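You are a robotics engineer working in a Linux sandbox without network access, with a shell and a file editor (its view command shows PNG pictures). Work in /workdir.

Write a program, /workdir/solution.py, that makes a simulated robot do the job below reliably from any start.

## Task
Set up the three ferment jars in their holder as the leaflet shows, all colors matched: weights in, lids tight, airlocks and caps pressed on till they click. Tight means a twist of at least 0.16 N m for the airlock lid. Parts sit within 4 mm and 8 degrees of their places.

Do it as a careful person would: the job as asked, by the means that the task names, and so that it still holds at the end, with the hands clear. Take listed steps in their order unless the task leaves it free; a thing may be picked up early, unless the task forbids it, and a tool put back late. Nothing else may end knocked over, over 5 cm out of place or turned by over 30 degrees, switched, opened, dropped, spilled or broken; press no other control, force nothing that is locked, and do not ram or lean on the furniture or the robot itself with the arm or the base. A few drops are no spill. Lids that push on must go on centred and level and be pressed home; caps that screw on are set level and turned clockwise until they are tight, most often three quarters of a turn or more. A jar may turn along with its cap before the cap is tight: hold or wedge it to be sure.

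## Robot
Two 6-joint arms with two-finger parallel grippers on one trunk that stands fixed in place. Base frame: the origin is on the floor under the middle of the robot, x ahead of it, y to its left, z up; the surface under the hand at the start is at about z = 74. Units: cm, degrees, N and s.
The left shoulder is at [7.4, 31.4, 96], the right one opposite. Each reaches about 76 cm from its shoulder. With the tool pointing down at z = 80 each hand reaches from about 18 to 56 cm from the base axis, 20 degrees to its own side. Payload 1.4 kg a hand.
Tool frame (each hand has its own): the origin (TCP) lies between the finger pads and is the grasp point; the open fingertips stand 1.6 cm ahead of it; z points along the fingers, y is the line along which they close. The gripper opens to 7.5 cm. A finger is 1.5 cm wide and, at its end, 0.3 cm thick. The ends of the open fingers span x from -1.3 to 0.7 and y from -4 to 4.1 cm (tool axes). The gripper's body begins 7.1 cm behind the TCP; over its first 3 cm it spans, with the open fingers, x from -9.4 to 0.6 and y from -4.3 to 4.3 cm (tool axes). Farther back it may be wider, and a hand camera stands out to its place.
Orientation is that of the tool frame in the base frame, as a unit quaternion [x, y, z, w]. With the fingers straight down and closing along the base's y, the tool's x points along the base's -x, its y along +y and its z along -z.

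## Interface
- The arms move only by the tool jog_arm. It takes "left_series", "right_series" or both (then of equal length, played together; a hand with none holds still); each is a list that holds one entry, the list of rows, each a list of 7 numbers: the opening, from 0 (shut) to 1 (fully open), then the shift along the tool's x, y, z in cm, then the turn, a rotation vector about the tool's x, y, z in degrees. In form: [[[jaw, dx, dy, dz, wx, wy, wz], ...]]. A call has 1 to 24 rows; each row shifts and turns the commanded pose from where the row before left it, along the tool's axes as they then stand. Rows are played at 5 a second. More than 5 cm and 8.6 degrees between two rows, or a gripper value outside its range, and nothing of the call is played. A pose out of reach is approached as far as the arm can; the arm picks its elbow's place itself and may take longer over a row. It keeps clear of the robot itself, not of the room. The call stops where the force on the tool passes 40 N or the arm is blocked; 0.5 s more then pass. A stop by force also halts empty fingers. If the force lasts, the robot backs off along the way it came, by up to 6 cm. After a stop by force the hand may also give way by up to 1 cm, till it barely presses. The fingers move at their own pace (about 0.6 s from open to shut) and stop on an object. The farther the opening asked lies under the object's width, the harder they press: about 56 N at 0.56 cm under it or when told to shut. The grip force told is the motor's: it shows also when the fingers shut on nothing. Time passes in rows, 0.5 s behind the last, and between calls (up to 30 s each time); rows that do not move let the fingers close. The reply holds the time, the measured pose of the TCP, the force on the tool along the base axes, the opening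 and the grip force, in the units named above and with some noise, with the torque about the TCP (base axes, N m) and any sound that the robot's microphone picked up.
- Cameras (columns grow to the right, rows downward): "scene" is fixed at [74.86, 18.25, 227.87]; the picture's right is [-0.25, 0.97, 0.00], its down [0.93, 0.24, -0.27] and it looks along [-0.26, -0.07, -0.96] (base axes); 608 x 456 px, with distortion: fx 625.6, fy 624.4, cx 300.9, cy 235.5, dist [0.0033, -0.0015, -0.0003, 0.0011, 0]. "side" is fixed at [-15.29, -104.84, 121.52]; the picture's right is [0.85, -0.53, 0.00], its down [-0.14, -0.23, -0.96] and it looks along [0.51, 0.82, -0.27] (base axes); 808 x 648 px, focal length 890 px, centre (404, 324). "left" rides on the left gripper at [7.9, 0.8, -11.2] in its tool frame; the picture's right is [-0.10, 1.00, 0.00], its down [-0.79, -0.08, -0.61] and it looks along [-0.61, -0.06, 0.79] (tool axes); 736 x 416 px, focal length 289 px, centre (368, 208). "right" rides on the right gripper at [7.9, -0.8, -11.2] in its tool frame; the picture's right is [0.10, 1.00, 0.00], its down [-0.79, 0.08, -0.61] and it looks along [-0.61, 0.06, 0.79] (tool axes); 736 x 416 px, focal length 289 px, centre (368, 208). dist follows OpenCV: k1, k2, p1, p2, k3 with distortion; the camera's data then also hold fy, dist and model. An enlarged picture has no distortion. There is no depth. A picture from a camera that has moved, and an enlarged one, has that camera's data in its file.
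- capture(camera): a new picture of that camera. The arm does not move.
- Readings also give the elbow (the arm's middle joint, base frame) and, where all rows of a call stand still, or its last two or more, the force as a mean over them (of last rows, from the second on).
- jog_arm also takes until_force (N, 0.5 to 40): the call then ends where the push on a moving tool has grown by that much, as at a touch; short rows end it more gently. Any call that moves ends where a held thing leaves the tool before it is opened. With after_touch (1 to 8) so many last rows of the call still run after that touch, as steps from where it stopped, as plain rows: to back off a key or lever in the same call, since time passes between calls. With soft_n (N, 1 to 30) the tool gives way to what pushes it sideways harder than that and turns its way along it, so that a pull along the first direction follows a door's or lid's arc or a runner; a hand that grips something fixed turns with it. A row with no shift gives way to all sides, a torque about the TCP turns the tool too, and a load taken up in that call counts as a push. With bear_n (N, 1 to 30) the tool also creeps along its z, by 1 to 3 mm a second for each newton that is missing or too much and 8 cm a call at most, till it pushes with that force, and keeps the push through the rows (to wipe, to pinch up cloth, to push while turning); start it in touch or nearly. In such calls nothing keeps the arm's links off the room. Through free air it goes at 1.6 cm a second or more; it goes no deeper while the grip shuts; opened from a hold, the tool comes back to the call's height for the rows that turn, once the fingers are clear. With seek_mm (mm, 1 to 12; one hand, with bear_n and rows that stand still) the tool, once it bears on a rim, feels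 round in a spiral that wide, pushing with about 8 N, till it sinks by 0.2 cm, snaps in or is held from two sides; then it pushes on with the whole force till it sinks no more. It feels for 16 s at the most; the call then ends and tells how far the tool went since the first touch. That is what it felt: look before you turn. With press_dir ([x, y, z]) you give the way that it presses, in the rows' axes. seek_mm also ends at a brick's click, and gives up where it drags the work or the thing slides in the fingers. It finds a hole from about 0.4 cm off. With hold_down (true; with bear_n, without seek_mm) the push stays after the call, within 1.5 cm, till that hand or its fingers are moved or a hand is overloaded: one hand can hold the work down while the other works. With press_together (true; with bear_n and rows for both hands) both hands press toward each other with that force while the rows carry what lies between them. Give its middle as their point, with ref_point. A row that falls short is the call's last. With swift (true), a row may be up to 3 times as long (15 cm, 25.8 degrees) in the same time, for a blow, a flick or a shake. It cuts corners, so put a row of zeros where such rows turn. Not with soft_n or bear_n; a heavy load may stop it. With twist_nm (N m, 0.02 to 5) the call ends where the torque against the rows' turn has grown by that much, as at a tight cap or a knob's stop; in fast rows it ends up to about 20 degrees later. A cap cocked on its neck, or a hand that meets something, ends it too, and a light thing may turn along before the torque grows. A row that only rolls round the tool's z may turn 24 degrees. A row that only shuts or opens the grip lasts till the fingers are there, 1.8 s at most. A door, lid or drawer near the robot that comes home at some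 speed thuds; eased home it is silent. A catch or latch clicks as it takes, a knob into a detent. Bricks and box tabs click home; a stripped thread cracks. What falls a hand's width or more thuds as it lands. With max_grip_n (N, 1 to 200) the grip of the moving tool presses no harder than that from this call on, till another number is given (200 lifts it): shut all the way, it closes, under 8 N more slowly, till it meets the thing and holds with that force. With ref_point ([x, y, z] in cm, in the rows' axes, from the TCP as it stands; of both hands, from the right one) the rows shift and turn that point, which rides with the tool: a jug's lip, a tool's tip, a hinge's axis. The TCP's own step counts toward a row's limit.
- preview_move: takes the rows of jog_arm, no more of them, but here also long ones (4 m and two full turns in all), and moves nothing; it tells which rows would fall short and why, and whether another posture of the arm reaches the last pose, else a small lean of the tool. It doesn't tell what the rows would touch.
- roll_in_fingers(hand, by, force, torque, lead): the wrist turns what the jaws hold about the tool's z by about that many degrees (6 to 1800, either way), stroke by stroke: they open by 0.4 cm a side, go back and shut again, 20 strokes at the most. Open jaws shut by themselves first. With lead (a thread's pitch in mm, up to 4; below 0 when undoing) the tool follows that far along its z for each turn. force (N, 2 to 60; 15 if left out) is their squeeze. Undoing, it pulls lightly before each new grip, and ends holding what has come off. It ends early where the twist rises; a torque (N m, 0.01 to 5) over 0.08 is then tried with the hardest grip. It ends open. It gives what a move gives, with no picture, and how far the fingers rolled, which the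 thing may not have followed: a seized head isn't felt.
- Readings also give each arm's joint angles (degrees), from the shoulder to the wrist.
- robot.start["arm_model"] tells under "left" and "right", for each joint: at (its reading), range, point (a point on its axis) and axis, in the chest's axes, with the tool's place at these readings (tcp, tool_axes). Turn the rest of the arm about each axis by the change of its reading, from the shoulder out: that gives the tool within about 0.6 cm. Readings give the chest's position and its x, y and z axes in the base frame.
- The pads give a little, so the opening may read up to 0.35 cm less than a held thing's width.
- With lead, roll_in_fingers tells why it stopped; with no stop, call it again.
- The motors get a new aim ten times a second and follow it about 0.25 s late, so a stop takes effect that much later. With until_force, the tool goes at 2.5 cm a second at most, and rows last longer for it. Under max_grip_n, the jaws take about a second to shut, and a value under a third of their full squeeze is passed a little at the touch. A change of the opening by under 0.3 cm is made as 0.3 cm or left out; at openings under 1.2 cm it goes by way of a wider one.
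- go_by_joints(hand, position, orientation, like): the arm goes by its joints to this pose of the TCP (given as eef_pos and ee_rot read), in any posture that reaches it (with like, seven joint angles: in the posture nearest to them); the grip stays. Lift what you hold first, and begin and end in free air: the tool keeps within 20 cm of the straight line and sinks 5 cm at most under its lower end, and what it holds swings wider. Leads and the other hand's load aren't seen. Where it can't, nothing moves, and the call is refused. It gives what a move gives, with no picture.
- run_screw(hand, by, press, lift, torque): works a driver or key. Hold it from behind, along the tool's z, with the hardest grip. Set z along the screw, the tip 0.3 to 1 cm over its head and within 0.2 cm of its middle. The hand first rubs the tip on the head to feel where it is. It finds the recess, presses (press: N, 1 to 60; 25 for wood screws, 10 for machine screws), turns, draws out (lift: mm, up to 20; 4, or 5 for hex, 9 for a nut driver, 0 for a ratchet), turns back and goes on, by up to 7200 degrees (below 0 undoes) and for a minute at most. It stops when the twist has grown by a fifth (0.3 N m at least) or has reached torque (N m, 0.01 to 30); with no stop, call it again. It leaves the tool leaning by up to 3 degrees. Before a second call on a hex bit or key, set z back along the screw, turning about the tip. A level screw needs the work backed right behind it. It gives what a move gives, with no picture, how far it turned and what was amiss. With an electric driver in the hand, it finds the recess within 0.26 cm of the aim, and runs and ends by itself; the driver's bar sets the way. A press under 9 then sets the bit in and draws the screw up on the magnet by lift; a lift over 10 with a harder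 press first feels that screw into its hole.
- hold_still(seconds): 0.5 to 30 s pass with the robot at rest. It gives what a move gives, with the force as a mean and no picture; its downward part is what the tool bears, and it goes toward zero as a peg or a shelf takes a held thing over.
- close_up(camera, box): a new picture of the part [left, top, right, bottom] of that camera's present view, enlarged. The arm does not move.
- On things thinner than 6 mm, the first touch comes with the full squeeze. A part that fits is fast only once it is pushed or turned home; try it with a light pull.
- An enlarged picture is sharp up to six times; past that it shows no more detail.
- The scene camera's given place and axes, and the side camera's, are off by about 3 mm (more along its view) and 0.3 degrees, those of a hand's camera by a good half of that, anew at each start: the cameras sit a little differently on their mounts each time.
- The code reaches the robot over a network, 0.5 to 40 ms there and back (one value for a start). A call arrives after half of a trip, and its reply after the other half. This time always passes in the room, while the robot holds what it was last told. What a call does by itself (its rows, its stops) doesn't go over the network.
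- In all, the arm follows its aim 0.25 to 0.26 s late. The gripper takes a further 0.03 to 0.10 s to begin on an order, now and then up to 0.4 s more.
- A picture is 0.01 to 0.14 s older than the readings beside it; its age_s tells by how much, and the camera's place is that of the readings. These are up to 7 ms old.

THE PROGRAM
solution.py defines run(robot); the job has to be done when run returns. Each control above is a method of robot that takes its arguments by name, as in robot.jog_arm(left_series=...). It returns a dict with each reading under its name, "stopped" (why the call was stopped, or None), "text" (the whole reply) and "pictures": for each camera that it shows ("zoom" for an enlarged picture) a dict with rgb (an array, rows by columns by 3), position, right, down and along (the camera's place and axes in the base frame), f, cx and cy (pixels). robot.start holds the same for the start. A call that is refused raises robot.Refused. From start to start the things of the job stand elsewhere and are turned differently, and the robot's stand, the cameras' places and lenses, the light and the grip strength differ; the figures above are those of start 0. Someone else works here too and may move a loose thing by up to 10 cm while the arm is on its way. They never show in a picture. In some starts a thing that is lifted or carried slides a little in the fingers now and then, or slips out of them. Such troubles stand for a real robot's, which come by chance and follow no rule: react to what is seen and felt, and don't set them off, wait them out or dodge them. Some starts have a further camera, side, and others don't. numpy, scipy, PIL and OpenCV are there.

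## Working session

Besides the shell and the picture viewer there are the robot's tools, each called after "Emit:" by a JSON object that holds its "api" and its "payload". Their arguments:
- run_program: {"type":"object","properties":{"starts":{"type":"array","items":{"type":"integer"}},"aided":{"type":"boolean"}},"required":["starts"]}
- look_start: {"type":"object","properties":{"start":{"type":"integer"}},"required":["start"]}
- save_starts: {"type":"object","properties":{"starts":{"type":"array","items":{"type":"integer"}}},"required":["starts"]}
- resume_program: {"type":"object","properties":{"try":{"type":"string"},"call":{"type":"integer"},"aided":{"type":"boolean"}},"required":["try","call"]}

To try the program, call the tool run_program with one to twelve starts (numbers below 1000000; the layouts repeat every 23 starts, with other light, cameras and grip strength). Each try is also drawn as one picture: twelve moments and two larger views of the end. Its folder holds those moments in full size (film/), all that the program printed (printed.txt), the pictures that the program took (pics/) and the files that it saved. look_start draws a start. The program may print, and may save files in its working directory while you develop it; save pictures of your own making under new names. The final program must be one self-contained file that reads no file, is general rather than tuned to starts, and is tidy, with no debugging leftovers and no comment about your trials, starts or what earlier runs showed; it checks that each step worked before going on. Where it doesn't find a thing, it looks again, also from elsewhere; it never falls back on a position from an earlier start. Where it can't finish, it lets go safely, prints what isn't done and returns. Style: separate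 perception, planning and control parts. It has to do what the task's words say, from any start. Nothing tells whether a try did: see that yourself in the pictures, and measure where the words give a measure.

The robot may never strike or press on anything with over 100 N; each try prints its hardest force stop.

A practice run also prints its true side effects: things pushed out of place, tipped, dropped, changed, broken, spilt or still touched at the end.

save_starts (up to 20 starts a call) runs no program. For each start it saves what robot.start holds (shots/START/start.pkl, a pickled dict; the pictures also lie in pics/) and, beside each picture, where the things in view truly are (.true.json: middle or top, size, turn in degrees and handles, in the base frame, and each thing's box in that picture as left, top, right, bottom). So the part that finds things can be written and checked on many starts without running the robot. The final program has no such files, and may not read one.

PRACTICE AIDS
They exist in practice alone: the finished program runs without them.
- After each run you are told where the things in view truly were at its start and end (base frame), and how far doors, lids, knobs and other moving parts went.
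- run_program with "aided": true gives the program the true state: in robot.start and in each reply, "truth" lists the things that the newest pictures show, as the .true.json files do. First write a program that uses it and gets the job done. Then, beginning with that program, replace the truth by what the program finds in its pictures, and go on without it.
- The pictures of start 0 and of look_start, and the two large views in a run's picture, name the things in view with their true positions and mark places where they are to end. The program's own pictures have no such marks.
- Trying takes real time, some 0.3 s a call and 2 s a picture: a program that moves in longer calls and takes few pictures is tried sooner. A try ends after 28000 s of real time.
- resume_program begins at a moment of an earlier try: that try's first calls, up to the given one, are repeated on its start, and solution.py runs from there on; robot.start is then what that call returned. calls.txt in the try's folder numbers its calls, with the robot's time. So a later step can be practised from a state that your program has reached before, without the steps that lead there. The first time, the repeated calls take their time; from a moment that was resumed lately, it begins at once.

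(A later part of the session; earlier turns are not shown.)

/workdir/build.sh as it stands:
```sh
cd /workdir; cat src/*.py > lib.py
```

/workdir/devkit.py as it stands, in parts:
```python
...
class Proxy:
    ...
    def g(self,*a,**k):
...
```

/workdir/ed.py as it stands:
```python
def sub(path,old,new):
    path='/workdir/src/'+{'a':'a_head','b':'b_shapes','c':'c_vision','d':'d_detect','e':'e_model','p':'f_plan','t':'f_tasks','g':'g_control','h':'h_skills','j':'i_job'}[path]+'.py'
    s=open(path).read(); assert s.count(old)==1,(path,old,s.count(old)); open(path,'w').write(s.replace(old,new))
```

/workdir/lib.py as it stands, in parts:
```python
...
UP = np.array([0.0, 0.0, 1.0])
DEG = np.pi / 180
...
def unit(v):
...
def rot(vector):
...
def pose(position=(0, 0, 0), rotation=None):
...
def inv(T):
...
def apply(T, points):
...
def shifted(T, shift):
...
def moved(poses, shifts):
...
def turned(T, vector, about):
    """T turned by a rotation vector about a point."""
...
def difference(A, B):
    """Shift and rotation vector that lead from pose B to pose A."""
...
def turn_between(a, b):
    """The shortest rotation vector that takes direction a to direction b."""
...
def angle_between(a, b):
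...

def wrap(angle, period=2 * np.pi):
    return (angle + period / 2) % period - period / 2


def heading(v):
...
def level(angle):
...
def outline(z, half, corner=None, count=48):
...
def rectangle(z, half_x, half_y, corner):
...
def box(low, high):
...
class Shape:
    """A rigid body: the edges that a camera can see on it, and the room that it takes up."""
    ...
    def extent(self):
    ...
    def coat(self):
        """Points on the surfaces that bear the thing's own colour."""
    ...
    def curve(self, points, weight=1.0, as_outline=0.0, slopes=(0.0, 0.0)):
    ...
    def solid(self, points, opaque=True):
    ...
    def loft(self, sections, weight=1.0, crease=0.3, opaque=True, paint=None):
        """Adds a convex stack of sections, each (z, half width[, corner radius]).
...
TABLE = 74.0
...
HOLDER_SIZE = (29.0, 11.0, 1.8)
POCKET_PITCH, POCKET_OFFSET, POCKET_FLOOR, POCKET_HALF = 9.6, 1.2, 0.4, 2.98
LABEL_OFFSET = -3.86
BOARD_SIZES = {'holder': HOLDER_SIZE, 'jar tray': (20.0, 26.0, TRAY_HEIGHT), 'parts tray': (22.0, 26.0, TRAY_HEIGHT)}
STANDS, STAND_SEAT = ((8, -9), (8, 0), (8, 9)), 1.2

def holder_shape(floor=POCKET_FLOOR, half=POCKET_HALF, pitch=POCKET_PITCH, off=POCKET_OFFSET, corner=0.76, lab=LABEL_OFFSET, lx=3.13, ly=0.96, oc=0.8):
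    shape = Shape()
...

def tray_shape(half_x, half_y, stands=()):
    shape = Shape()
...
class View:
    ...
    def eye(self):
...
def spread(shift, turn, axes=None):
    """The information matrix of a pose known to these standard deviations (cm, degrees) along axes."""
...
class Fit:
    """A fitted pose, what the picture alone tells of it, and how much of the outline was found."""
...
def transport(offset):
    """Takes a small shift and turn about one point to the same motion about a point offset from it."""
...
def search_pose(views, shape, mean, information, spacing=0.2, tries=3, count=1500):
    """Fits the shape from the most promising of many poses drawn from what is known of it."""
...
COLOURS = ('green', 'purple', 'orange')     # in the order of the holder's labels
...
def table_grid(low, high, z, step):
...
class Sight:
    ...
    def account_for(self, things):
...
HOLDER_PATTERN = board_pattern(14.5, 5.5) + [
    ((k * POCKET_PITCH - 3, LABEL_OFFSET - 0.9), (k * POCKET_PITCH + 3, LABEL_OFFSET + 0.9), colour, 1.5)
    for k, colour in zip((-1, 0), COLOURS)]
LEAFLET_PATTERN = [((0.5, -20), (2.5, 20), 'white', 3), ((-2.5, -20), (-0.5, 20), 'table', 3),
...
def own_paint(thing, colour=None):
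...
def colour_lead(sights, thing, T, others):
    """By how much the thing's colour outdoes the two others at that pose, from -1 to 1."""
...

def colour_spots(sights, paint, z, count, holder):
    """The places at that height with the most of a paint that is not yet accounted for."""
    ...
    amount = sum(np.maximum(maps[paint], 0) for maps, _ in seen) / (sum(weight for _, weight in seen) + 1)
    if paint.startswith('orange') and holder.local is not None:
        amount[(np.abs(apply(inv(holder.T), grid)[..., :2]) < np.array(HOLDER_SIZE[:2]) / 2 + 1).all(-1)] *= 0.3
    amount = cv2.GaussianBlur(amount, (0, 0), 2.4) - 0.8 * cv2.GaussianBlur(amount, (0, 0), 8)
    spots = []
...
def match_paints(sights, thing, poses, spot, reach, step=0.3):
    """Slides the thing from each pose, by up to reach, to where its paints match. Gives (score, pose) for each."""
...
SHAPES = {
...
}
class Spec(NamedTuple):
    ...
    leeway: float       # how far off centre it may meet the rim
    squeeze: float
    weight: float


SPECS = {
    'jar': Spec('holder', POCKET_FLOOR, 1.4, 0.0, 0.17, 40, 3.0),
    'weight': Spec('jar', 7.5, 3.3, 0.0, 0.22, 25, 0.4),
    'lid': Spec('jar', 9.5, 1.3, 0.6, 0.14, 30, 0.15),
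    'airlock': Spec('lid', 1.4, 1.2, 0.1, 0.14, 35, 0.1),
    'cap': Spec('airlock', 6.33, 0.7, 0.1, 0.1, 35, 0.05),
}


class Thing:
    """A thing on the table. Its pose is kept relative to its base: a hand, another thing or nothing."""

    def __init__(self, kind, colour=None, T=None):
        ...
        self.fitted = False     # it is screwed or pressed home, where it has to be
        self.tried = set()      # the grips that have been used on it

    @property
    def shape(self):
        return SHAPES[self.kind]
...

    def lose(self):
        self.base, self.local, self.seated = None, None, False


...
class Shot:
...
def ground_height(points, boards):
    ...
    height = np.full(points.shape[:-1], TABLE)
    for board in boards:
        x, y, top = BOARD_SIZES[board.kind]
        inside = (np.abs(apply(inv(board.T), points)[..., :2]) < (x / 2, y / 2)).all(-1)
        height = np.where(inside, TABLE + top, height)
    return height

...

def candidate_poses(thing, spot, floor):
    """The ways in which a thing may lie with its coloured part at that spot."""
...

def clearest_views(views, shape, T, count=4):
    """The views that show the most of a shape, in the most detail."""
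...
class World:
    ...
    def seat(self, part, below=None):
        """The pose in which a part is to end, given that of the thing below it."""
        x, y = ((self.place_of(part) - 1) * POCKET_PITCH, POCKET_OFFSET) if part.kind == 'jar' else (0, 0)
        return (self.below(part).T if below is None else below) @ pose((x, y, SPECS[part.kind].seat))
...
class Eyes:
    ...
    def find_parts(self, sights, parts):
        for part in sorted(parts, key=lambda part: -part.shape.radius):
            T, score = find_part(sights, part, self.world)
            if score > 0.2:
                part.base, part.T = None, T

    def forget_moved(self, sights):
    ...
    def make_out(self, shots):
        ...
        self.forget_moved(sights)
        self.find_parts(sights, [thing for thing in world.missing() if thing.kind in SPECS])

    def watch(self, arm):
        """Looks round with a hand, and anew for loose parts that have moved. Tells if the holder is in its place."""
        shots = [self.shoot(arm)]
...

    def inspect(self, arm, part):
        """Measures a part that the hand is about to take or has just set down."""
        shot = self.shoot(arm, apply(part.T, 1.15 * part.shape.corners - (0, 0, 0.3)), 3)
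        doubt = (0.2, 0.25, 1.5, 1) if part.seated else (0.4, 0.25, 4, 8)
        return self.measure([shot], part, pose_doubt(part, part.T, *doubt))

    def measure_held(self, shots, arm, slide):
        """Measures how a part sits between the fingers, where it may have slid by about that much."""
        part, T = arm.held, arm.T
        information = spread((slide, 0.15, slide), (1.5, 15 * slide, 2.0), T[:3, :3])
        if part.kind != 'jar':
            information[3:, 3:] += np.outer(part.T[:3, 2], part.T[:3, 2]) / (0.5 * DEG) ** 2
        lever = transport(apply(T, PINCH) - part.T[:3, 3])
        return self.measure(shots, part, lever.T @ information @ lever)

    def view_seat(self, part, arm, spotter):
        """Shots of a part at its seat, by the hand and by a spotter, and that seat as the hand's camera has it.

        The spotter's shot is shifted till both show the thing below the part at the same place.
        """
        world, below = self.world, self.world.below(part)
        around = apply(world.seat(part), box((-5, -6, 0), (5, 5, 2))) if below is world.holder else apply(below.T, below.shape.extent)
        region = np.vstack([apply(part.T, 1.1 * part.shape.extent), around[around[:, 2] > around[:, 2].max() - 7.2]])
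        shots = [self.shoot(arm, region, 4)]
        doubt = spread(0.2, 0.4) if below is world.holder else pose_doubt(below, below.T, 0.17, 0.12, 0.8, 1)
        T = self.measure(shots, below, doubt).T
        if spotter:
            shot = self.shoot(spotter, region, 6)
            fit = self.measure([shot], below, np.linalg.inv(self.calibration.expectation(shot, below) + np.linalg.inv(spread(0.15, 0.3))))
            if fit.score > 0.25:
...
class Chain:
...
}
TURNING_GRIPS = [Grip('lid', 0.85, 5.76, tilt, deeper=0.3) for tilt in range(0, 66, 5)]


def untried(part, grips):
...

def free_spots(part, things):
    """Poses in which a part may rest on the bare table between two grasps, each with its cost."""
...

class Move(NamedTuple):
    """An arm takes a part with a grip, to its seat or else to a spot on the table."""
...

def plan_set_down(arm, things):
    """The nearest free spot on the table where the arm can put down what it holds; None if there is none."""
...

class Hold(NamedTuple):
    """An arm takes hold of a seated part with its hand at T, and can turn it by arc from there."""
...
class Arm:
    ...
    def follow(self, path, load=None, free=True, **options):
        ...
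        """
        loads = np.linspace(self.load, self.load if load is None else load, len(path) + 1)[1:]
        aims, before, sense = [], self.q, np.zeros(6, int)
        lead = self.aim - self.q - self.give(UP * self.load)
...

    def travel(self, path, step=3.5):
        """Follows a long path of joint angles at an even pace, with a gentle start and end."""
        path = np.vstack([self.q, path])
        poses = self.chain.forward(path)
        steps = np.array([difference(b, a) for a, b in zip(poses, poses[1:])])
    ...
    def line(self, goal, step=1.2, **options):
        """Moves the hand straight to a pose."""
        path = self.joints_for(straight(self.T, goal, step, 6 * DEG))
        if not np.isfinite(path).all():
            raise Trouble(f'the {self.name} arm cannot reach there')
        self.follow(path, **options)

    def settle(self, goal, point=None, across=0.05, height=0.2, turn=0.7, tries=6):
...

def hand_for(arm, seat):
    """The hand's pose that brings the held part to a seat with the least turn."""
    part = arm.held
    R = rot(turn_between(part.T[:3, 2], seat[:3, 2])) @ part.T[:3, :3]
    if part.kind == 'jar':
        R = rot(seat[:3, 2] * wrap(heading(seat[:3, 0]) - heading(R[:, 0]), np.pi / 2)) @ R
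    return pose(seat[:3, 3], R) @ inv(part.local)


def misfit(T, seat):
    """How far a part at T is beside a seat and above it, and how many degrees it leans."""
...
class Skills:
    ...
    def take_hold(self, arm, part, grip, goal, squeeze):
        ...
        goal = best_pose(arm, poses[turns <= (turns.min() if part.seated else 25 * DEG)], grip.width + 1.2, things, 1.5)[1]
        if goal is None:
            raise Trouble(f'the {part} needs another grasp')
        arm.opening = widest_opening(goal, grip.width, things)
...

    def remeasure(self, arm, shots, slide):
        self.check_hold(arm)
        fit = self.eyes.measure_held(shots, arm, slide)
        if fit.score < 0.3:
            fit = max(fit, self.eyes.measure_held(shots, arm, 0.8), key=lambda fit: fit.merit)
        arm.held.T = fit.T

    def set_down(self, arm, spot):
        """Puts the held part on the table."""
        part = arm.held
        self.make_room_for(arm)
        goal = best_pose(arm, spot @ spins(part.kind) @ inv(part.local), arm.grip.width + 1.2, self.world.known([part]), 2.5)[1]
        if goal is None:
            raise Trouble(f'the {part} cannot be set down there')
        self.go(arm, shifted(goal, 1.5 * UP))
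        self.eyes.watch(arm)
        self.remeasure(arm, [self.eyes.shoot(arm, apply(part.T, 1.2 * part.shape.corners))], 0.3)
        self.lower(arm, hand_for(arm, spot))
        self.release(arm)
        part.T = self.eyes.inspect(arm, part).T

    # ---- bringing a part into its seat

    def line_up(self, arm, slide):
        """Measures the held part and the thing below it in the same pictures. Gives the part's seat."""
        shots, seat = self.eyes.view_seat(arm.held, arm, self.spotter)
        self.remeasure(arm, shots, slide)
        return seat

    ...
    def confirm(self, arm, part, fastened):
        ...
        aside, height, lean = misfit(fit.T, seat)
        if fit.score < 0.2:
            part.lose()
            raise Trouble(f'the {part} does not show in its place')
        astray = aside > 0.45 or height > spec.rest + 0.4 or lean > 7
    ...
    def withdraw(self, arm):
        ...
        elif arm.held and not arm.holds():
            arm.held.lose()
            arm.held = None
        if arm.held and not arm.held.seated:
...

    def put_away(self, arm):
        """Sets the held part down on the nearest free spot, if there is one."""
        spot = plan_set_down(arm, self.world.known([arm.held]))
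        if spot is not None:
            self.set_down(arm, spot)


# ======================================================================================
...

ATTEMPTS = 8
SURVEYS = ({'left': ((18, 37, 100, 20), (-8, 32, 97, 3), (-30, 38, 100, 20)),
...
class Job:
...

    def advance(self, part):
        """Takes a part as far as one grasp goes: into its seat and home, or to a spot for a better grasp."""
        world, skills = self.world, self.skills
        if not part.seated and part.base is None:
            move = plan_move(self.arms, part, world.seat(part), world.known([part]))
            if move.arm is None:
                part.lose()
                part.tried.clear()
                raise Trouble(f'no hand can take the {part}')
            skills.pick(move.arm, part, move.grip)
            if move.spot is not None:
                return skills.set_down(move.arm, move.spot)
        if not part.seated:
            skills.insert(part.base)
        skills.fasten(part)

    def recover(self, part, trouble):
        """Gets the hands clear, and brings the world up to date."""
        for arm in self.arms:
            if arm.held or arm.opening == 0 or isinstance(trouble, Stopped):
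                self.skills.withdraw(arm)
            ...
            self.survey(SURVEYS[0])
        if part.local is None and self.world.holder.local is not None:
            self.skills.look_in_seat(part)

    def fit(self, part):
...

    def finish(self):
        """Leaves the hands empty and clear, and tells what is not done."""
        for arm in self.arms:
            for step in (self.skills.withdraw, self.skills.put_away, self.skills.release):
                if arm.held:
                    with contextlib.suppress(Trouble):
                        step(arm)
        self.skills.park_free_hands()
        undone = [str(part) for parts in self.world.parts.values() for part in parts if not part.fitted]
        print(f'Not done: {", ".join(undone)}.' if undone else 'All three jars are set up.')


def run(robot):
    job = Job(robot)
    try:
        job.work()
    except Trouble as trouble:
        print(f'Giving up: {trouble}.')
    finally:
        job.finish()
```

```bash
cd /workdir && cp -r src tmp/src_v5 && cat > tmp/e4.py <<'E'
import sys; sys.path.insert(0,'/workdir')
from ed import sub
def between(key,a,b,new):
    path='/workdir/src/'+{'b':'b_shapes','d':'d_detect','e':'e_model','t':'f_tasks','g':'g_control','h':'h_skills','j':'i_job'}[key]+'.py'
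    s=open(path).read(); i=s.index(a); j=s.index(b,i) if b else len(s); open(path,'w').write(s[:i]+new+s[j:])
sub('a','''def wrap(angle''','''def tilt_of(poses):
    """How many degrees the z axis is from upright."""
    return np.arccos(np.clip(poses[..., 2, 2], -1, 1)) / DEG


def wrap(angle''')
between('b','def holder_shape(','def tray_shape(','''def holder_shape():
    shape = Shape()
    x, y, top = HOLDER_SIZE[0] / 2, HOLDER_SIZE[1] / 2, HOLDER_SIZE[2]
    shape.curve(rectangle(top, x, y, 0.8))
    shape.curve(rectangle(0, x, y, 0.8), 0.3)
    for pocket in POCKETS:
        shape.curve(outline(top, POCKET_HALF, 0.76) + (*pocket, 0))
        shape.curve(outline(POCKET_FLOOR, POCKET_HALF, 0.76) + (*pocket, 0), 0.3)
        shape.curve(rectangle(top, 3.13, 0.96, 0.01) + (pocket[0], LABEL_OFFSET, 0), 1.5)
        shape.paints.append((shape.curves[-1][0], 'label'))
    shape.solid(box((-x + 0.3, -y, 0), (x - 0.3, POCKETS[0, 1] - POCKET_HALF, top)))
    shape.solid(box((-x + 0.3, POCKETS[0, 1] + POCKET_HALF, 0), (x - 0.3, y, top)))
    for left, right in zip([-x, *POCKETS[:, 0] + POCKET_HALF], [*POCKETS[:, 0] - POCKET_HALF, x]):
        shape.solid(box((left, -y + 0.3, 0), (right, y - 0.3, top)))
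    return shape


def lid_shape():
    shape = Shape()
    shape.loft([(0, 2.92), (1.49, 2.92), (1.64, 2.77)], paint='own')
    shape.loft([(1.64, 1.1), (2.6, 1.1)], crease=0.15, paint='black')
    return shape


def cap_shape():
    shape = Shape()
    shape.loft([(0, 1.95), (1.18, 1.95), (1.33, 1.8)], paint='own')
    return shape


def weight_shape():
    shape = Shape()
    shape.loft([(0, 1.9), (0.2, 2.1), (1.0, 2.1), (1.2, 1.9)], paint='own')
    shape.loft([(1.2, 0.7), (2.7, 0.7), (2.9, 0.5)], paint='own')
    return shape


def airlock_shape():
    shape = Shape()
    shape.loft([(3.6, 1.6), (7.03, 1.6)], 0.6, (0, 0.3), paint='clear')
    shape.loft([(0, 0.3), (0.3, 0.5), (1.38, 0.5)], crease=0.2, paint='own')
    shape.loft([(1.38, 0.9), (2.1, 1.62), (3.6, 1.62)], crease=(0.3, 0.5, 1), paint='own')
    return shape


def jar_shape():
    """A jar's label, its contents, its glass body and its hollow neck."""
    shape = Shape()
    shape.loft([(4.08, 2.93, 1.18), (6.1, 2.93, 1.18)], 1.5, 1.5, paint='own')
    shape.loft([(0.54, 2.66, 1.09), (7.5, 2.66, 1.09)], 0.8, 0.5)
    shape.paints.append((np.vstack([outline(z, 2.66, 1.09, 16) for z in (4.08, 7.5)]), 'own'))
    shape.loft([(0.1, 2.92, 1.18), (8.42, 2.92, 1.18)], 0.4, (0.2, 0.1), opaque=False)
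    shape.loft([(8.8, 2.6), (10.7, 2.6)], 0.7, (0.2, 0.3), opaque=False)
    shape.hulls.pop()
    for k in range(8):
        angles = (k + np.array([0, 0.5, 1])) * np.pi / 4
        shape.solid([r * level(a) + z * UP for r in (2.51, 2.6) for a in angles for z in (8.42, 10.8)], False)
    shape.curve(outline(10.8, 2.41), 0.2)
    return shape


''')
sub('b',"POCKET_PITCH, POCKET_OFFSET, POCKET_FLOOR, POCKET_HALF = 9.6, 1.2, 0.4, 2.98","POCKETS, POCKET_FLOOR, POCKET_HALF = np.array([(-9.6, 1.2), (0, 1.2), (9.6, 1.2)]), 0.4, 2.98")
sub('d',"""    ((k * POCKET_PITCH - 3, LABEL_OFFSET - 0.9), (k * POCKET_PITCH + 3, LABEL_OFFSET + 0.9), colour, 1.5)
    for k, colour in zip((-1, 0), COLOURS)]""","""    ((x - 3, LABEL_OFFSET - 0.9), (x + 3, LABEL_OFFSET + 0.9), colour, 1.5) for x, colour in zip(POCKETS[:2, 0], COLOURS)]""")
sub('e',"x, y = ((self.place_of(part) - 1) * POCKET_PITCH, POCKET_OFFSET) if part.kind == 'jar' else (0, 0)","x, y = POCKETS[self.place_of(part)] if part.kind == 'jar' else (0, 0)")
between('e','    squeeze: float','class Thing:','''    squeeze: float
    weight: float
    tilts: tuple        # the tilts at which it can lie on the table, the usual one first (degrees)
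    tipping: float      # how far from that one it may be let go, and still fall into it


SPECS = {
    'jar': Spec('holder', POCKET_FLOOR, 1.4, 0.0, 0.17, 50, 3.0, (0, 90), 8),
    'weight': Spec('jar', 7.5, 3.3, 0.0, 0.22, 25, 0.4, (0, 90, 130), 50),
    'lid': Spec('jar', 9.5, 1.3, 0.6, 0.14, 30, 0.15, (0, 90, 152, 180), 55),
    'airlock': Spec('lid', 1.4, 1.2, 0.1, 0.14, 35, 0.1, (90, 180), 70),
    'cap': Spec('airlock', 6.33, 0.7, 0.1, 0.1, 35, 0.05, (0, 90, 180), 50),
}


''')
sub('e',"""        self.tried = set()      # the grips that have been used on it
""","""        self.tried = set()      # the grips that have been used on it
        self.upset = False      # it has fallen or could not be found, so that it may lie any way
        self.misses = []        # the places at which it got lost
""")
sub('e',"""    def lose(self):
        self.base, self.local, self.seated = None, None, False
""","""    def lose(self, fallen=False):
        if self.T is not None:
            self.misses.append(self.T[:3, 3])
        self.upset |= fallen or len(self.misses) > 1
        self.base, self.local, self.seated = None, None, False

    @property
    def overturned(self):
        return self.kind != 'airlock' and tilt_of(self.T) > 40
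""")
sub('e',"""        inside = (np.abs(apply(inv(board.T), points)[..., :2]) < (x / 2, y / 2)).all(-1)
        height = np.where(inside, TABLE + top, height)
""","""        local = apply(inv(board.T), points)[..., :2]
        height = np.where((np.abs(local) < (x / 2, y / 2)).all(-1), TABLE + top, height)
        for pocket in POCKETS if board.kind == 'holder' else ():
            height = np.where((np.abs(local - pocket) < POCKET_HALF).all(-1), TABLE + POCKET_FLOOR, height)
""")
between('e','def candidate_poses(','def clearest_views(','''def rests(kind, tilt, step):
    """The poses in which a part lies at that tilt with its colour over the origin, turned in steps of degrees."""
    shape = SHAPES[kind]
    yaws = range(0, 360 if tilt % 180 else 90 if kind == 'jar' else 1, step)
    turns = [rot(UP * yaw * DEG) @ rot((0, tilt * DEG, 0)) for yaw in yaws]
    return [pose(-np.r_[R[:2, 2] * shape.coat[:, 2].mean(), (shape.extent @ R[2]).min()], R) for R in turns]


def pose_doubt(thing, T, shift, height, tilt, yaw):
    """The information matrix for a thing at about T. A round thing's turn about its axis is left alone."""
    if abs(T[2, 2]) > 0.7:
        turn = spread(1, (tilt, tilt, yaw if thing.kind == 'jar' else 0.5), T[:3, :3])
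    else:
        aside = unit(np.cross(UP, T[:3, 2]))
        axes = np.column_stack([aside, np.cross(T[:3, 2], aside), T[:3, 2]])
        turn = spread(1, (tilt, yaw, tilt if thing.kind == 'jar' else 0.5), axes)
    information = spread((shift, shift, height), 1)
    information[3:, 3:] = turn[3:, 3:]
    lever = transport(T[:3, :3] @ thing.shape.middle)
    return lever.T @ information @ lever


def likely_poses(sights, thing, known):
    """Poses at which a thing's paints show, the best first: each with its score, and whether that is in a stand."""
    boards = [other for other in known if other.kind in BOARD_SIZES]
    z = TABLE + {'jar': 5.0, 'airlock': 2.4}.get(thing.kind, 1.6)
    ways = [T for tilt in SPECS[thing.kind].tilts[:None if thing.upset else 1] for T in rests(thing.kind, tilt, 15)]
    matches = []
    for spot in colour_spots(sights, own_paint(thing), z, 7, boards):
        poses = [shifted(T, np.r_[spot[:2], ground_height(spot, boards)]) for T in ways]
        matches += [(*match, False) for match in match_paints(sights, thing, poses, spot, 2.0)]
    for tray in boards if thing.kind == 'airlock' else ():
        for x, y in STANDS if tray.kind == 'parts tray' else ():
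            T = tray.T @ pose((x, y, STAND_SEAT))
            if colour_lead(sights, thing, T, known) > 0:
                matches += [(*match, True) for match in match_paints(sights, thing, [T], T[:3, 3] + 3 * UP, 0.3)]
    points = np.vstack([thing.shape.extent[::4], np.outer((0.5, 1, 1.5), thing.shape.middle)])
    room = clearance(np.array([match[1] for match in matches] + [np.eye(4)]), points, set(known) - set(boards), False)
    matches = [(score + 0.3 * min(0, spare + 0.6), *rest) for (score, *rest), spare in zip(matches, room)]
    return sorted((match for match in matches if match[0] > -0.2), key=first, reverse=True)


def find_part(sights, thing, known):
    """Looks for a thing among what the known things leave unexplained. Gives its pose, or None."""
    def apart(A, B):
        return max(np.linalg.norm(A[:2, 3] - B[:2, 3]) / 1.5, abs(A[2, 3] - B[2, 3]) / 0.5, angle_between(A[:3, 2], B[:3, 2]) / (9 * DEG),
                   abs(difference(A, B)[5]) / (20 * DEG) * (thing.kind == 'jar')) > 1

    for sight in sights:
        sight.account_for(known)
    boards = [other for other in known if other.kind in BOARD_SIZES]
    doubt, effort = ((0.5, 0.4, 7, 8), 10) if thing.upset else ((0.35, 0.15, 3, 7), 4)
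    best, tried = (-np.inf, None), []
    for score, T, in_stand in likely_poses(sights, thing, known):
        if (score + 0.65) / 2 < best[0] or len(tried) >= 3 * effort:
            break
        if sum(np.linalg.norm(T[:2, 3] - other[:2, 3]) < 4.5 for other in tried) >= effort and not in_stand:
            continue
        nudges = [] if in_stand else [np.zeros(3)] + [0.6 * level(a * DEG) for a in range(0, 360, 90)]
        for rest in [shifted(resting_pose(thing.shape, shifted(T, nudge), boards), -nudge) for nudge in nudges] or [T]:
            if all(apart(rest, other) for other in tried):
                tried.append(rest)
                views = clearest_views([sight.shot.view(known) for sight in sights], thing.shape, rest)
                fit = search_pose(views, thing.shape, rest, pose_doubt(thing, rest, *doubt), 0.3, 1, 100 * effort)
                misses = sum(np.linalg.norm(fit.T[:3, 3] - miss) < 1.5 for miss in thing.misses)
                if score + fit.merit > 0.4 and colour_lead(sights, thing, fit.T, known) > -0.03:
                    best = max(best, ((score + fit.merit) / 2 - 0.08 * misses, fit.T), key=first)
    return best[1]


''')
sub('d',"def colour_spots(sights, paint, z, count, holder):","def colour_spots(sights, paint, z, count, boards):")
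sub('d',"""    if paint.startswith('orange') and holder.local is not None:
        amount[(np.abs(apply(inv(holder.T), grid)[..., :2]) < np.array(HOLDER_SIZE[:2]) / 2 + 1).all(-1)] *= 0.3
""","""    for board in boards:
        if board.kind == 'holder' and paint.startswith('orange'):     # its wood is nearly of that colour
            amount[(np.abs(apply(inv(board.T), grid)[..., :2]) < np.array(HOLDER_SIZE[:2]) / 2 + 1).all(-1)] *= 0.3
""")
sub('e',"""            T, score = find_part(sights, part, self.world)
            if score > 0.2:
                part.base, part.T = None, T
""","""            part.T = find_part(sights, part, self.world.known([part]))
""")
sub('e',"""        self.find_parts(sights, [thing for thing in world.missing() if thing.kind in SPECS])
""","""        self.find_parts(sights, [thing for thing in world.missing() if thing.kind in SPECS])
        for thing in world.missing():
            thing.upset = True
""")
between('e','    def inspect(self, arm, part):','    def view_seat(','''    def inspect(self, arm, part):
        """Measures a part that the hand is about to take or has just set down. One of another colour does not count."""
        shot = self.shoot(arm, apply(part.T, 1.15 * part.shape.corners - (0, 0, 0.3)), 3)
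        doubt = (0.2, 0.25, 1.5, 1) if part.seated else (0.5, 0.4, 6, 8) if part.upset else (0.4, 0.25, 4, 8)
        fit = self.measure([shot], part, pose_doubt(part, part.T, *doubt))
        return fit if colour_lead(self.sights([shot]), part, fit.T, self.world.known([part])) > -0.1 else Fit(part.T)

    def measure_held(self, shots, arm, slide):
        """Measures how a part sits between the fingers, where it may have slid by about that much."""
        part, T = arm.held, arm.T
        information = spread((slide, 0.15, slide), (1.5, 15 * slide, 2.0), T[:3, :3])
        if part.kind != 'jar':
            information[3:, 3:] += np.outer(part.T[:3, 2], part.T[:3, 2]) / (0.5 * DEG) ** 2
        lever = transport(apply(T, PINCH) - part.T[:3, 3])
        return self.measure(shots, part, lever.T @ information @ lever)

    def find_in_hand(self, cameras, arm):
        """Measures anew a part that may have swung far round between the fingers."""
        part, start, pinch, fits = arm.held, arm.held.T, apply(arm.T, PINCH), []
        around = pinch + (0.8 * part.shape.reach + 1) * box((-1, -1, -1), (1, 1, 1))
        shots = [self.shoot(camera, around, 4) for camera in cameras]
        for angle in range(-100, 101, 20):
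            part.T = turned(start, angle * DEG * arm.T[:3, 1], pinch)
            fit = self.measure_held(shots, arm, 0.5)
            fits.append((fit.merit * fit.length / (fit.length + 10) - 0.0005 * abs(angle), fit))
        part.T = start
        return max(fits, key=first)[1]

''')
E
python tmp/e4.py && sh build.sh && ./L 024_start120 505 560 'ODD' | cut -c1-170
```

```text
[507 762s] look 192 inspect airlock x1 score 0.73 len 23 surp 0.4 [0.07 -0.13 0.13] [0. -0.1 -0.1]
[511 765s] look 193 inspect airlock x1 score 0.72 len 23 surp 0.1 [-0.02 -0.11 -0.02] [0. -0.1 -0.2]
[511 765s] centre_fingers orange airlock shift [0.05 -0.25 0.11] miss [-0.08 0.11 -0.1] turn 0.4 q [0. 60. 66. 23. 98. -6.]
[512 767s] shut orange airlock w 3.04 grip 29.5 est-true [0.39 -0.41 0.22] tilt 89/90
[514 769s] SETDOWN [44. -31.48 75.61]
[517 773s] look 194 measure_held airlock x1 score 0.68 len 21 surp 0.3 [-0.07 -0.1 -0.03] [-0.3 0. 0.2]
[519 776s] lower h=-0.01 lateral [-0.16 0.06] F [0.5 0.4 3.8]
[523 780s] look 195 inspect airlock x1 score 0.59 len 24 surp 0.0 [0.01 0. 0.03] [-0.5 -0. -0.1]
[523 780s] HOLD orange airlock right h5.6 t52 at [43.8 -31.45 75.53]
[526 784s] look 196 inspect airlock x1 score 0.55 len 24 surp 0.7 [-0.11 -0.12 0.18] [0.7 -0. -0.4]
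[530 788s] look 197 inspect airlock x1 score 0.53 len 23 surp 0.2 [-0.01 -0.04 0.1] [-0.8 -0. -0.1]
[530 788s] centre_fingers orange airlock shift [-0.01 -0.04 0.13] miss [-0.14 -0.03 -0.29] turn 0.4 q [-29. 61. 79. 61. 60. 55.]
[531 790s] shut orange airlock w 3.04 grip 32.5 est-true [0.65 -0.53 0.29] tilt 89/90
[536 798s] look 198 follow_boards holder x1 score 0.54 len 81 surp 1.3 [-0. 0.03 -0.07] [0.1 -0. -0.4]
[538 805s] look 199 follow_boards holder x1 score 0.61 len 283 surp 4.3 [-0.31 -0. -0.] [0.1 0. 0.3]
[538 805s] post_spotter left
[539 805s] look 200 view_seat lid x1 score 0.68 len 13 surp 1.2 [0.04 -0.04 0.01] [0.3 -0.8 0.]
[540 805s] look 201 view_seat lid x1 score 0.64 len 19 surp 1.6 [0.01 -0.36 -0.11] [0.2 0.2 -0.]
[540 805s] look 202 measure_held airlock x2 score 0.10 len 19 surp 6.9 [0.13 0.08 0.76] [-0.3 1.6 0.]
[540 805s] look 203 measure_held airlock x2 score 0.28 len 15 surp 27.2 [0.88 -0.08 2.47] [-2.4 -3.4 0.]
[540 805s] look 204 measure_held airlock x2 score 0.31 len 14 surp 13.0 [1.04 0.06 2.43] [-1. -1.7 0.]
[540 805s] look 205 measure_held airlock x2 score 0.46 len 12 surp 13.2 [2.71 0.83 1.61] [16.4 -50.1 -1.5]
[540 805s] line_up est [2.93 1.09 5.41] lean 52.1 TRUE [4.4 1.4 4.78] tilt 74/0
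[540 805s] PRINT orange airlock: the right arm cannot reach there
[542 815s] PRINT orange airlock: the orange airlock cannot be fitted as it is held
[543 816s] PRINT orange airlock: the orange airlock cannot be fitted as it is held
[544 817s] PRINT orange airlock: the orange airlock cannot be fitted as it is held
[545 818s] PRINT orange airlock: the orange airlock cannot be fitted as it is held
[546 820s] PRINT orange airlock: the orange airlock cannot be fitted as it is held
[546 820s] PRINT orange airlock: the orange airlock cannot be fitted as it is held
[546 820s] PRINT Giving up the orange airlock could not be fitted
[550 830s] PRINT Not done: green airlock, purple airlock, orange airlock, green cap, purple cap, orange cap.
```

```bash
cd /workdir && cat >> ed.py <<'E'
def between(key,a,b,new):
    path='/workdir/src/'+{'a':'a_head','b':'b_shapes','c':'c_vision','d':'d_detect','e':'e_model','p':'f_plan','t':'f_tasks','g':'g_control','h':'h_skills','j':'i_job'}[key]+'.py'
    s=open(path).read(); i=s.index(a); j=s.index(b,i) if b else len(s); open(path,'w').write(s[:i]+new+s[j:])
E
cat > tmp/e5.py <<'E'
import sys; sys.path.insert(0,'/workdir')
from ed import sub, between
sub('t','''TURNING_GRIPS = [Grip('lid', 0.85, 5.76, tilt, deeper=0.3) for tilt in range(0, 66, 5)]
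''','''TURNING_GRIPS = [Grip('lid', 0.85, 5.76, tilt, deeper=0.3) for tilt in range(0, 66, 5)]
WAISTS = {'jar': ((5.2, 5.8), (7.2, 5.8)), 'weight': ((0.6, 4.2),), 'lid': ((0.8, 5.76),), 'cap': ((0.55, 3.9),)}
''')
between('t','def free_spots(','class Move(','''def free_places(things):
    """Places on the bare table where a part may lie between two grasps, each with the cost of its being crowded."""
    grid = table_grid((24, -35), (49, 50), TABLE, 5.0).reshape(-1, 3)
    ring = np.vstack([outline(0.3, radius, count=16) for radius in (1, 3.2, 5.5)])
    room = clearance(np.array([pose(place) for place in grid]), ring, things, False)
    return grid[room > 0.5], 0.2 * (2 - room[room > 0.5])


def free_spots(part, things):
    """The poses in which a part may lie at those places, with the same costs."""
    places, crowding = free_places(things)
    ways = rests(part.kind, SPECS[part.kind].tilts[0], 30)
    return np.array([shifted(T, place) for place in places for T in ways]), np.repeat(crowding, len(ways))


''')
between('t','def plan_set_down(','class Hold(','''def releases(kind, local, width):
    """The hand's poses over the origin for letting go of a part that it holds that way, tilted by more and more.

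    Each comes with a cost: for how far from the usual the part will come to lie, and for how far it falls.
    """
    spec, shape, swings = SPECS[kind], SHAPES[kind], np.arange(-72, 80, 4)
    hands = np.array([pose(rotation=hand_rotation(0, swing * DEG)) for swing in swings])
    parts = hands @ local
    lowest = np.minimum((parts[:, 2, :3] @ shape.extent.T).min(1) + parts[:, 2, 3],
                        (hands[:, 2, :3] @ HAND_POINTS.at(width + 1.2).T).min(1) - 0.7)
    costs = (swings / 65) ** 4
    for i, (T, tilt) in enumerate(zip(parts, tilt_of(parts))):
        usual, *others = spec.tilts
        end = usual if abs(tilt - usual) <= spec.tipping else min(others, key=lambda other: abs(other - tilt))
        fall = apply(T, shape.middle)[2] - lowest[i] - apply(rests(kind, end, 360)[0], shape.middle)[2]
        costs[i] += abs(end - usual) / 25 + abs(tilt - end) / 60 + abs(tilt - usual) / 100 + max(fall, 0) * (0.4 + spec.weight)
    return moved(hands, -lowest[:, None] * UP), costs


@functools.cache
def righting_grips(kind):
    """Grips from all sides on an overturned part, each costed by the best way to let go of it again."""
    grips = [Grip(kind, *waist, tilt, final=False) for waist in WAISTS[kind] for tilt in np.arange(-180, 180, 7.5)]
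    for grip in grips:
        grip.cost = 2 * releases(kind, inv(grip.offsets[0]), grip.width)[1].min()
    return grips


def plan_righting(arms, part, things):
    """The move that lets an overturned part be put down as near to upright as one grasp can."""
    picks = Costs(arms, untried(part, righting_grips(part.kind)), part.T, lambda arm, grip: best_grasp(arm, grip, part.T, things)[0])
    return min([Move(cost, *key) for cost, key in cheapest(picks.bounds, 1, picks)], default=Move(np.inf))


def plan_set_down(arm, things):
    """The pose in which the arm best leaves what it holds on the table, handy for the next grasp; or None."""
    part = arm.held
    hands, costs = releases(part.kind, part.local, arm.grip.width)
    places, crowding = free_places(things)
    outward = (places - arm.chain.points[0]) * (1, 1, 0)
    handy = crowding + 0.02 * np.linalg.norm(places - part.T[:3, 3], axis=1) + ((np.linalg.norm(outward, axis=1) - 33) / 15) ** 2
    poses, totals = [], []
    for i, yaw in itertools.product(np.argsort(costs)[:12], range(0, 360, 30)):
        poses.append(moved(np.tile(turned(hands[i], UP * yaw * DEG, np.zeros(3)), (len(places), 1, 1)), places))
        axis = (poses[-1][0] @ part.local)[:3, 2]
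        totals.append(costs[i] + handy + 0.5 * (unit(outward) @ axis) ** 2 + reach_cost(arm, poses[-1], 2.5))
    poses, totals = np.concatenate(poses), np.concatenate(totals)
    for i in np.argsort(totals)[:min(80, np.isfinite(totals).sum())]:
        if room_at(poses[i:i + 1], arm.grip.width + 1.2, things)[0] > 0.6:
            return poses[i] @ part.local
    return None


''')
sub('g',"""        loads = np.linspace(self.load, self.load if load is None else load, len(path) + 1)[1:]
""","""        if not np.isfinite(path).all():
            raise Trouble(f'the {self.name} arm cannot reach there')
        loads = np.linspace(self.load, self.load if load is None else load, len(path) + 1)[1:]
""")
sub('g',"""        path = self.joints_for(straight(self.T, goal, step, 6 * DEG))
        if not np.isfinite(path).all():
            raise Trouble(f'the {self.name} arm cannot reach there')
        self.follow(path, **options)
""","""        self.follow(self.joints_for(straight(self.T, goal, step, 6 * DEG)), **options)
""")
sub('g',"def travel(self, path, step=3.5):","def travel(self, path):")
sub('g',"""        path = np.vstack([self.q, path])
        poses""","""        path, step = np.vstack([self.q, path]), 2.6 if self.held else 3.5
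        poses""")
between('h','def hand_for(','def misfit(','''def hand_for(arm, seat):
    """The hand's pose that brings the held part to a seat with the least turn."""
    part = arm.held
    R = rot(turn_between(part.T[:3, 2], seat[:3, 2])) @ part.T[:3, :3]
    if part.kind == 'jar':
        R = rot(-seat[:3, 2] * wrap(heading(R[:, 0] @ seat[:3, :3]), np.pi / 2)) @ R
    return pose(seat[:3, 3], R) @ inv(part.local)


''')
between('h','    def remeasure(','    # ---- bringing a part into','''    def remeasure(self, arm, shots, slide):
        """Notes how the held part now sits between the fingers."""
        self.check_hold(arm)
        part, fit = arm.held, self.eyes.measure_held(shots, arm, slide)
        if fit.merit < 0.3:
            fit = self.eyes.find_in_hand([shot.camera for shot in shots], arm)
        swing, part.T = angle_between(part.T[:3, 2], fit.T[:3, 2]), fit.T
        if swing > 15 * DEG:
            raise Trouble(f'the {part} has turned in the fingers')

    def set_down(self, arm, spot):
        """Puts the held part on the table."""
        part = arm.held
        self.make_room_for(arm)
        goal = best_pose(arm, spot @ spins(part.kind) @ inv(part.local), arm.grip.width + 1.2, self.world.known([part]), 2.5)[1]
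        if goal is None:
            raise BadHold(f'the {part} cannot be set down there')
        self.go(arm, shifted(goal, 1.5 * UP))
        self.eyes.watch(arm)
        self.remeasure(arm, [self.eyes.shoot(arm, apply(part.T, 1.2 * part.shape.corners))], 0.3)
        self.lower(arm, hand_for(arm, spot))
        self.release(arm)
        fit = self.eyes.inspect(arm, part)
        part.T = fit.T
        if fit.score < 0.38 or np.abs(tilt_of(fit.T) - SPECS[part.kind].tilts).min() > 10:
            part.lose(fallen=True)

''')
sub('h',"""        if goal is None:
            raise BadHold(f'the {part} cannot be fitted as it is held')""","""        if goal is None or not arm.grip.final:
            raise BadHold(f'the {part} cannot be fitted as it is held')""")
sub('h',"""        if fit.score < 0.2:
            part.lose()
""","""        if fit.score < 0.28 and not part.engaged:
            part.lose(fallen=True)
""")
sub('h',"""            arm.held.lose()
""","""            arm.held.lose(fallen=True)
""")
between('h','    def put_away(',None,'''    def put_away(self, arm):
        """Sets the held part down on a free spot, as near to its usual way up as can be."""
        spot = plan_set_down(arm, self.world.known([arm.held]))
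        if spot is None:
            raise Trouble(f'there is no room to set the {arm.held} down')
        self.set_down(arm, spot)
''')
sub('j',"ATTEMPTS = 8","ATTEMPTS = 12")
between('j','    def advance(','    def recover(','''    def advance(self, part):
        """Takes a part as far as one grasp goes: into its seat and home, or to the table for a better grasp."""
        world, skills = self.world, self.skills
        if not part.seated and part.base is None:
            others, overturned = world.known([part]), part.overturned
            move = plan_righting(self.arms, part, others) if overturned else plan_move(self.arms, part, world.seat(part), others)
            if move.arm is None:
                part.lose()
                part.tried.clear()
                raise Trouble(f'no hand can take the {part}')
            skills.pick(move.arm, part, move.grip)
            if overturned:
                return skills.put_away(move.arm)
            if move.spot is not None:
                return skills.set_down(move.arm, move.spot)
        if not part.seated:
            skills.insert(part.base)
        skills.fasten(part)

''')
sub('j',"""        if part.local is None and self.world.holder.local is not None:
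            self.skills.look_in_seat(part)
""","""        if part.local is None and part.misses and self.world.holder.local is not None:
            if np.linalg.norm((part.misses[-1] - self.world.seat(part)[:3, 3])[:2]) < 7:
                self.skills.look_in_seat(part)
""")
between('j','    def finish(',None,'''    def finish(self):
        """Leaves the hands empty and clear, and tells what is not done."""
        for arm, step in itertools.product(self.arms, (self.skills.withdraw, self.skills.put_away) * 3):
            if arm.held:
                with contextlib.suppress(Trouble):
                    step(arm)
        self.skills.park_free_hands()
        undone = [str(part) for parts in self.world.parts.values() for part in parts if not part.fitted]
        print(f'Not done: {", ".join(undone)}.' if undone else 'All three jars are set up.')


def run(robot):
    job = Job(robot)
    try:
        job.work()
    except (Trouble, robot.Refused) as trouble:
        print(f'Giving up: {trouble}.')
    finally:
        job.finish()
''')
E
python tmp/e5.py && sh build.sh && cat > tmp/p1.py <<'E'
import sys; sys.path.insert(0,'/workdir')
from showlook import *
import time
L=looks('024_start120'); r=L[202]
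import devkit, __main__
job,_=pickle.load(open(sorted(__import__('glob').glob('/workdir/runs/024_start120/ck_*.pkl'),key=lambda f:int(f.split('_')[-1][:-4]))[-1],'rb'))
views=[view_of(r,k) for k in range(2)]
H=[T for k,T in r['views'][0]['blockers'] if not isinstance(k,str)][-1]
class A: pass
class S:
    def __init__(s,v): s._v=v
    def view(s,x=()): return s._v
arm=A(); arm.T=H; arm.held=Thing('airlock','orange',r['mean'])
eyes=job.eyes; it=iter(views); eyes.shoot=lambda *a: S(next(it))
t0=time.time(); fit=eyes.find_in_hand([0,1],arm); print(fit.score,fit.length,tilt_of(fit.T),time.time()-t0)
mosaic([draw(v,[(SHAPES['airlock'],fit.T)],spacing=0.06) for v in views],2,'/workdir/tmp/a.png')
E
python tmp/p1.py; python - <<'E'
import sys; sys.path.insert(0,'/workdir')
from lib import *
import time
for k in WAISTS:
    t0=time.time(); g=righting_grips(k)
    print(k,[(x.tilt.item(),round(x.cost.item()/2,1)) for x in g[:48:2]],round(time.time()-t0,1))
E
```

```text
[0 0s]    look 1 measure_held airlock x2 score 0.54 len 9 surp 3.6 [ 0.55  0.19 -0.01] [-3.5  9.8  0.5]
[0 0s]    look 2 measure_held airlock x2 score 0.50 len 12 surp 5.7 [ 0.3  -0.23  0.36] [-1.9  4.7 -1. ]
[0 0s]    look 3 measure_held airlock x2 score 0.52 len 11 surp 8.2 [0.66 0.16 1.35] [  3.2 -10.7  -1.3]
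[0 0s]    look 4 measure_held airlock x2 score 0.47 len 11 surp 15.4 [1.12 0.23 1.61] [  4.8 -15.7  -1. ]
[0 0s]    look 5 measure_held airlock x2 score 0.14 len 15 surp 7.6 [0.16 0.11 1.31] [-0.7  2.   0.1]
[0 0s]    look 6 measure_held airlock x2 score 0.47 len 12 surp 12.8 [2.07 0.59 1.66] [  9.9 -30.7  -1.2]
[0 0s]    look 7 measure_held airlock x2 score 0.09 len 17 surp 4.3 [0.34 0.16 0.94] [ 0.5  0.4 -0. ]
[0 0s]    look 8 measure_held airlock x2 score 0.32 len 15 surp 10.6 [ 0.72 -0.12  2.54] [ 0.3 -4.9 -0.1]
[0 0s]    look 9 measure_held airlock x2 score 0.13 len 15 surp 12.2 [0.22 0.11 1.74] [-1.6  6.1 -0. ]
[0 0s]    look 10 measure_held airlock x2 score 0.28 len 14 surp 10.5 [ 1.   -0.04  2.4 ] [-0.2 -4.   0.5]
[0 0s]    look 11 measure_held airlock x2 score 0.18 len 16 surp 11.1 [-0.01  0.05  1.75] [-2.2  7.6 -0.2]
[0 0s]    look 12 measure_held airlock x2 score 0.31 len 14 surp 9.3 [ 0.19 -0.33  2.38] [-8.1 18.1  1.9]
[0 0s]    look 13 measure_held airlock x2 score 0.33 len 16 surp 11.6 [ 0.38 -0.19  1.55] [-3.9  8.   1.9]
[0 0s]    look 14 measure_held airlock x2 score 0.34 len 15 surp 4.8 [ 0.43 -0.2   1.63] [-4.2  6.6  3.2]
[0 0s]    look 15 measure_held airlock x2 score 0.26 len 13 surp 3.1 [-0.05 -0.19  0.72] [-3.2  8.4  1.4]
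[0 0s]    look 16 measure_held airlock x2 score 0.30 len 13 surp 2.4 [ 0.33 -0.25  0.63] [-4.  10.5  1.8]
[0 0s]    look 17 measure_held airlock x2 score 0.31 len 17 surp 0.6 [ 0.15 -0.   -0.19] [-0.5  1.4 -0.3]
[0 0s]    look 18 measure_held airlock x2 score 0.25 len 14 surp 0.9 [ 0.63  0.2  -0.23] [ 1.5 -4.1  0.2]
0.5167931696561726 11.470025815667999 71.31472759918498 7.4908607006073
jar [(-180.0, 12.2), (-165.0, 10.9), (-150.0, 7.8), (-135.0, 4.9), (-120.0, 4.9), (-105.0, 4.8), (-90.0, 4.5), (-75.0, 4.7), (-60.0, 1.3), (-45.0, 0.4), (-30.0, 0.4), (-15.0, 0.2), (0.0, 0.0), (15.0, 0.2), (30.0, 0.4), (45.0, 0.4), (60.0, 0.7), (75.0, 2.5), (90.0, 4.5), (105.0, 4.8), (120.0, 4.9), (135.0, 4.9), (150.0, 5.8), (165.0, 9.0)] 0.5
weight [(-180.0, 6.9), (-165.0, 6.6), (-150.0, 5.7), (-135.0, 4.8), (-120.0, 4.6), (-105.0, 4.5), (-90.0, 3.1), (-75.0, 1.9), (-60.0, 1.6), (-45.0, 1.3), (-30.0, 1.0), (-15.0, 0.8), (0.0, 0.6), (15.0, 0.7), (30.0, 0.8), (45.0, 1.0), (60.0, 1.4), (75.0, 1.7), (90.0, 2.1), (105.0, 3.1), (120.0, 4.6), (135.0, 4.7), (150.0, 5.1), (165.0, 5.6)] 0.3
lid [(-180.0, 6.2), (-165.0, 5.5), (-150.0, 5.1), (-135.0, 4.8), (-120.0, 4.6), (-105.0, 3.8), (-90.0, 2.4), (-75.0, 1.9), (-60.0, 1.3), (-45.0, 0.9), (-30.0, 0.6), (-15.0, 0.4), (0.0, 0.3), (15.0, 0.4), (30.0, 0.5), (45.0, 0.6), (60.0, 1.0), (75.0, 1.6), (90.0, 2.3), (105.0, 2.8), (120.0, 4.6), (135.0, 4.7), (150.0, 5.1), (165.0, 5.5)] 0.3
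cap [(-180.0, 5.9), (-165.0, 5.6), (-150.0, 5.3), (-135.0, 4.9), (-120.0, 4.6), (-105.0, 4.0), (-90.0, 2.5), (-75.0, 1.7), (-60.0, 1.3), (-45.0, 0.9), (-30.0, 0.6), (-15.0, 0.5), (0.0, 0.3), (15.0, 0.4), (30.0, 0.5), (45.0, 0.7), (60.0, 1.1), (75.0, 1.5), (90.0, 1.9), (105.0, 2.7), (120.0, 4.6), (135.0, 4.7), (150.0, 5.1), (165.0, 5.5)] 0.3
```

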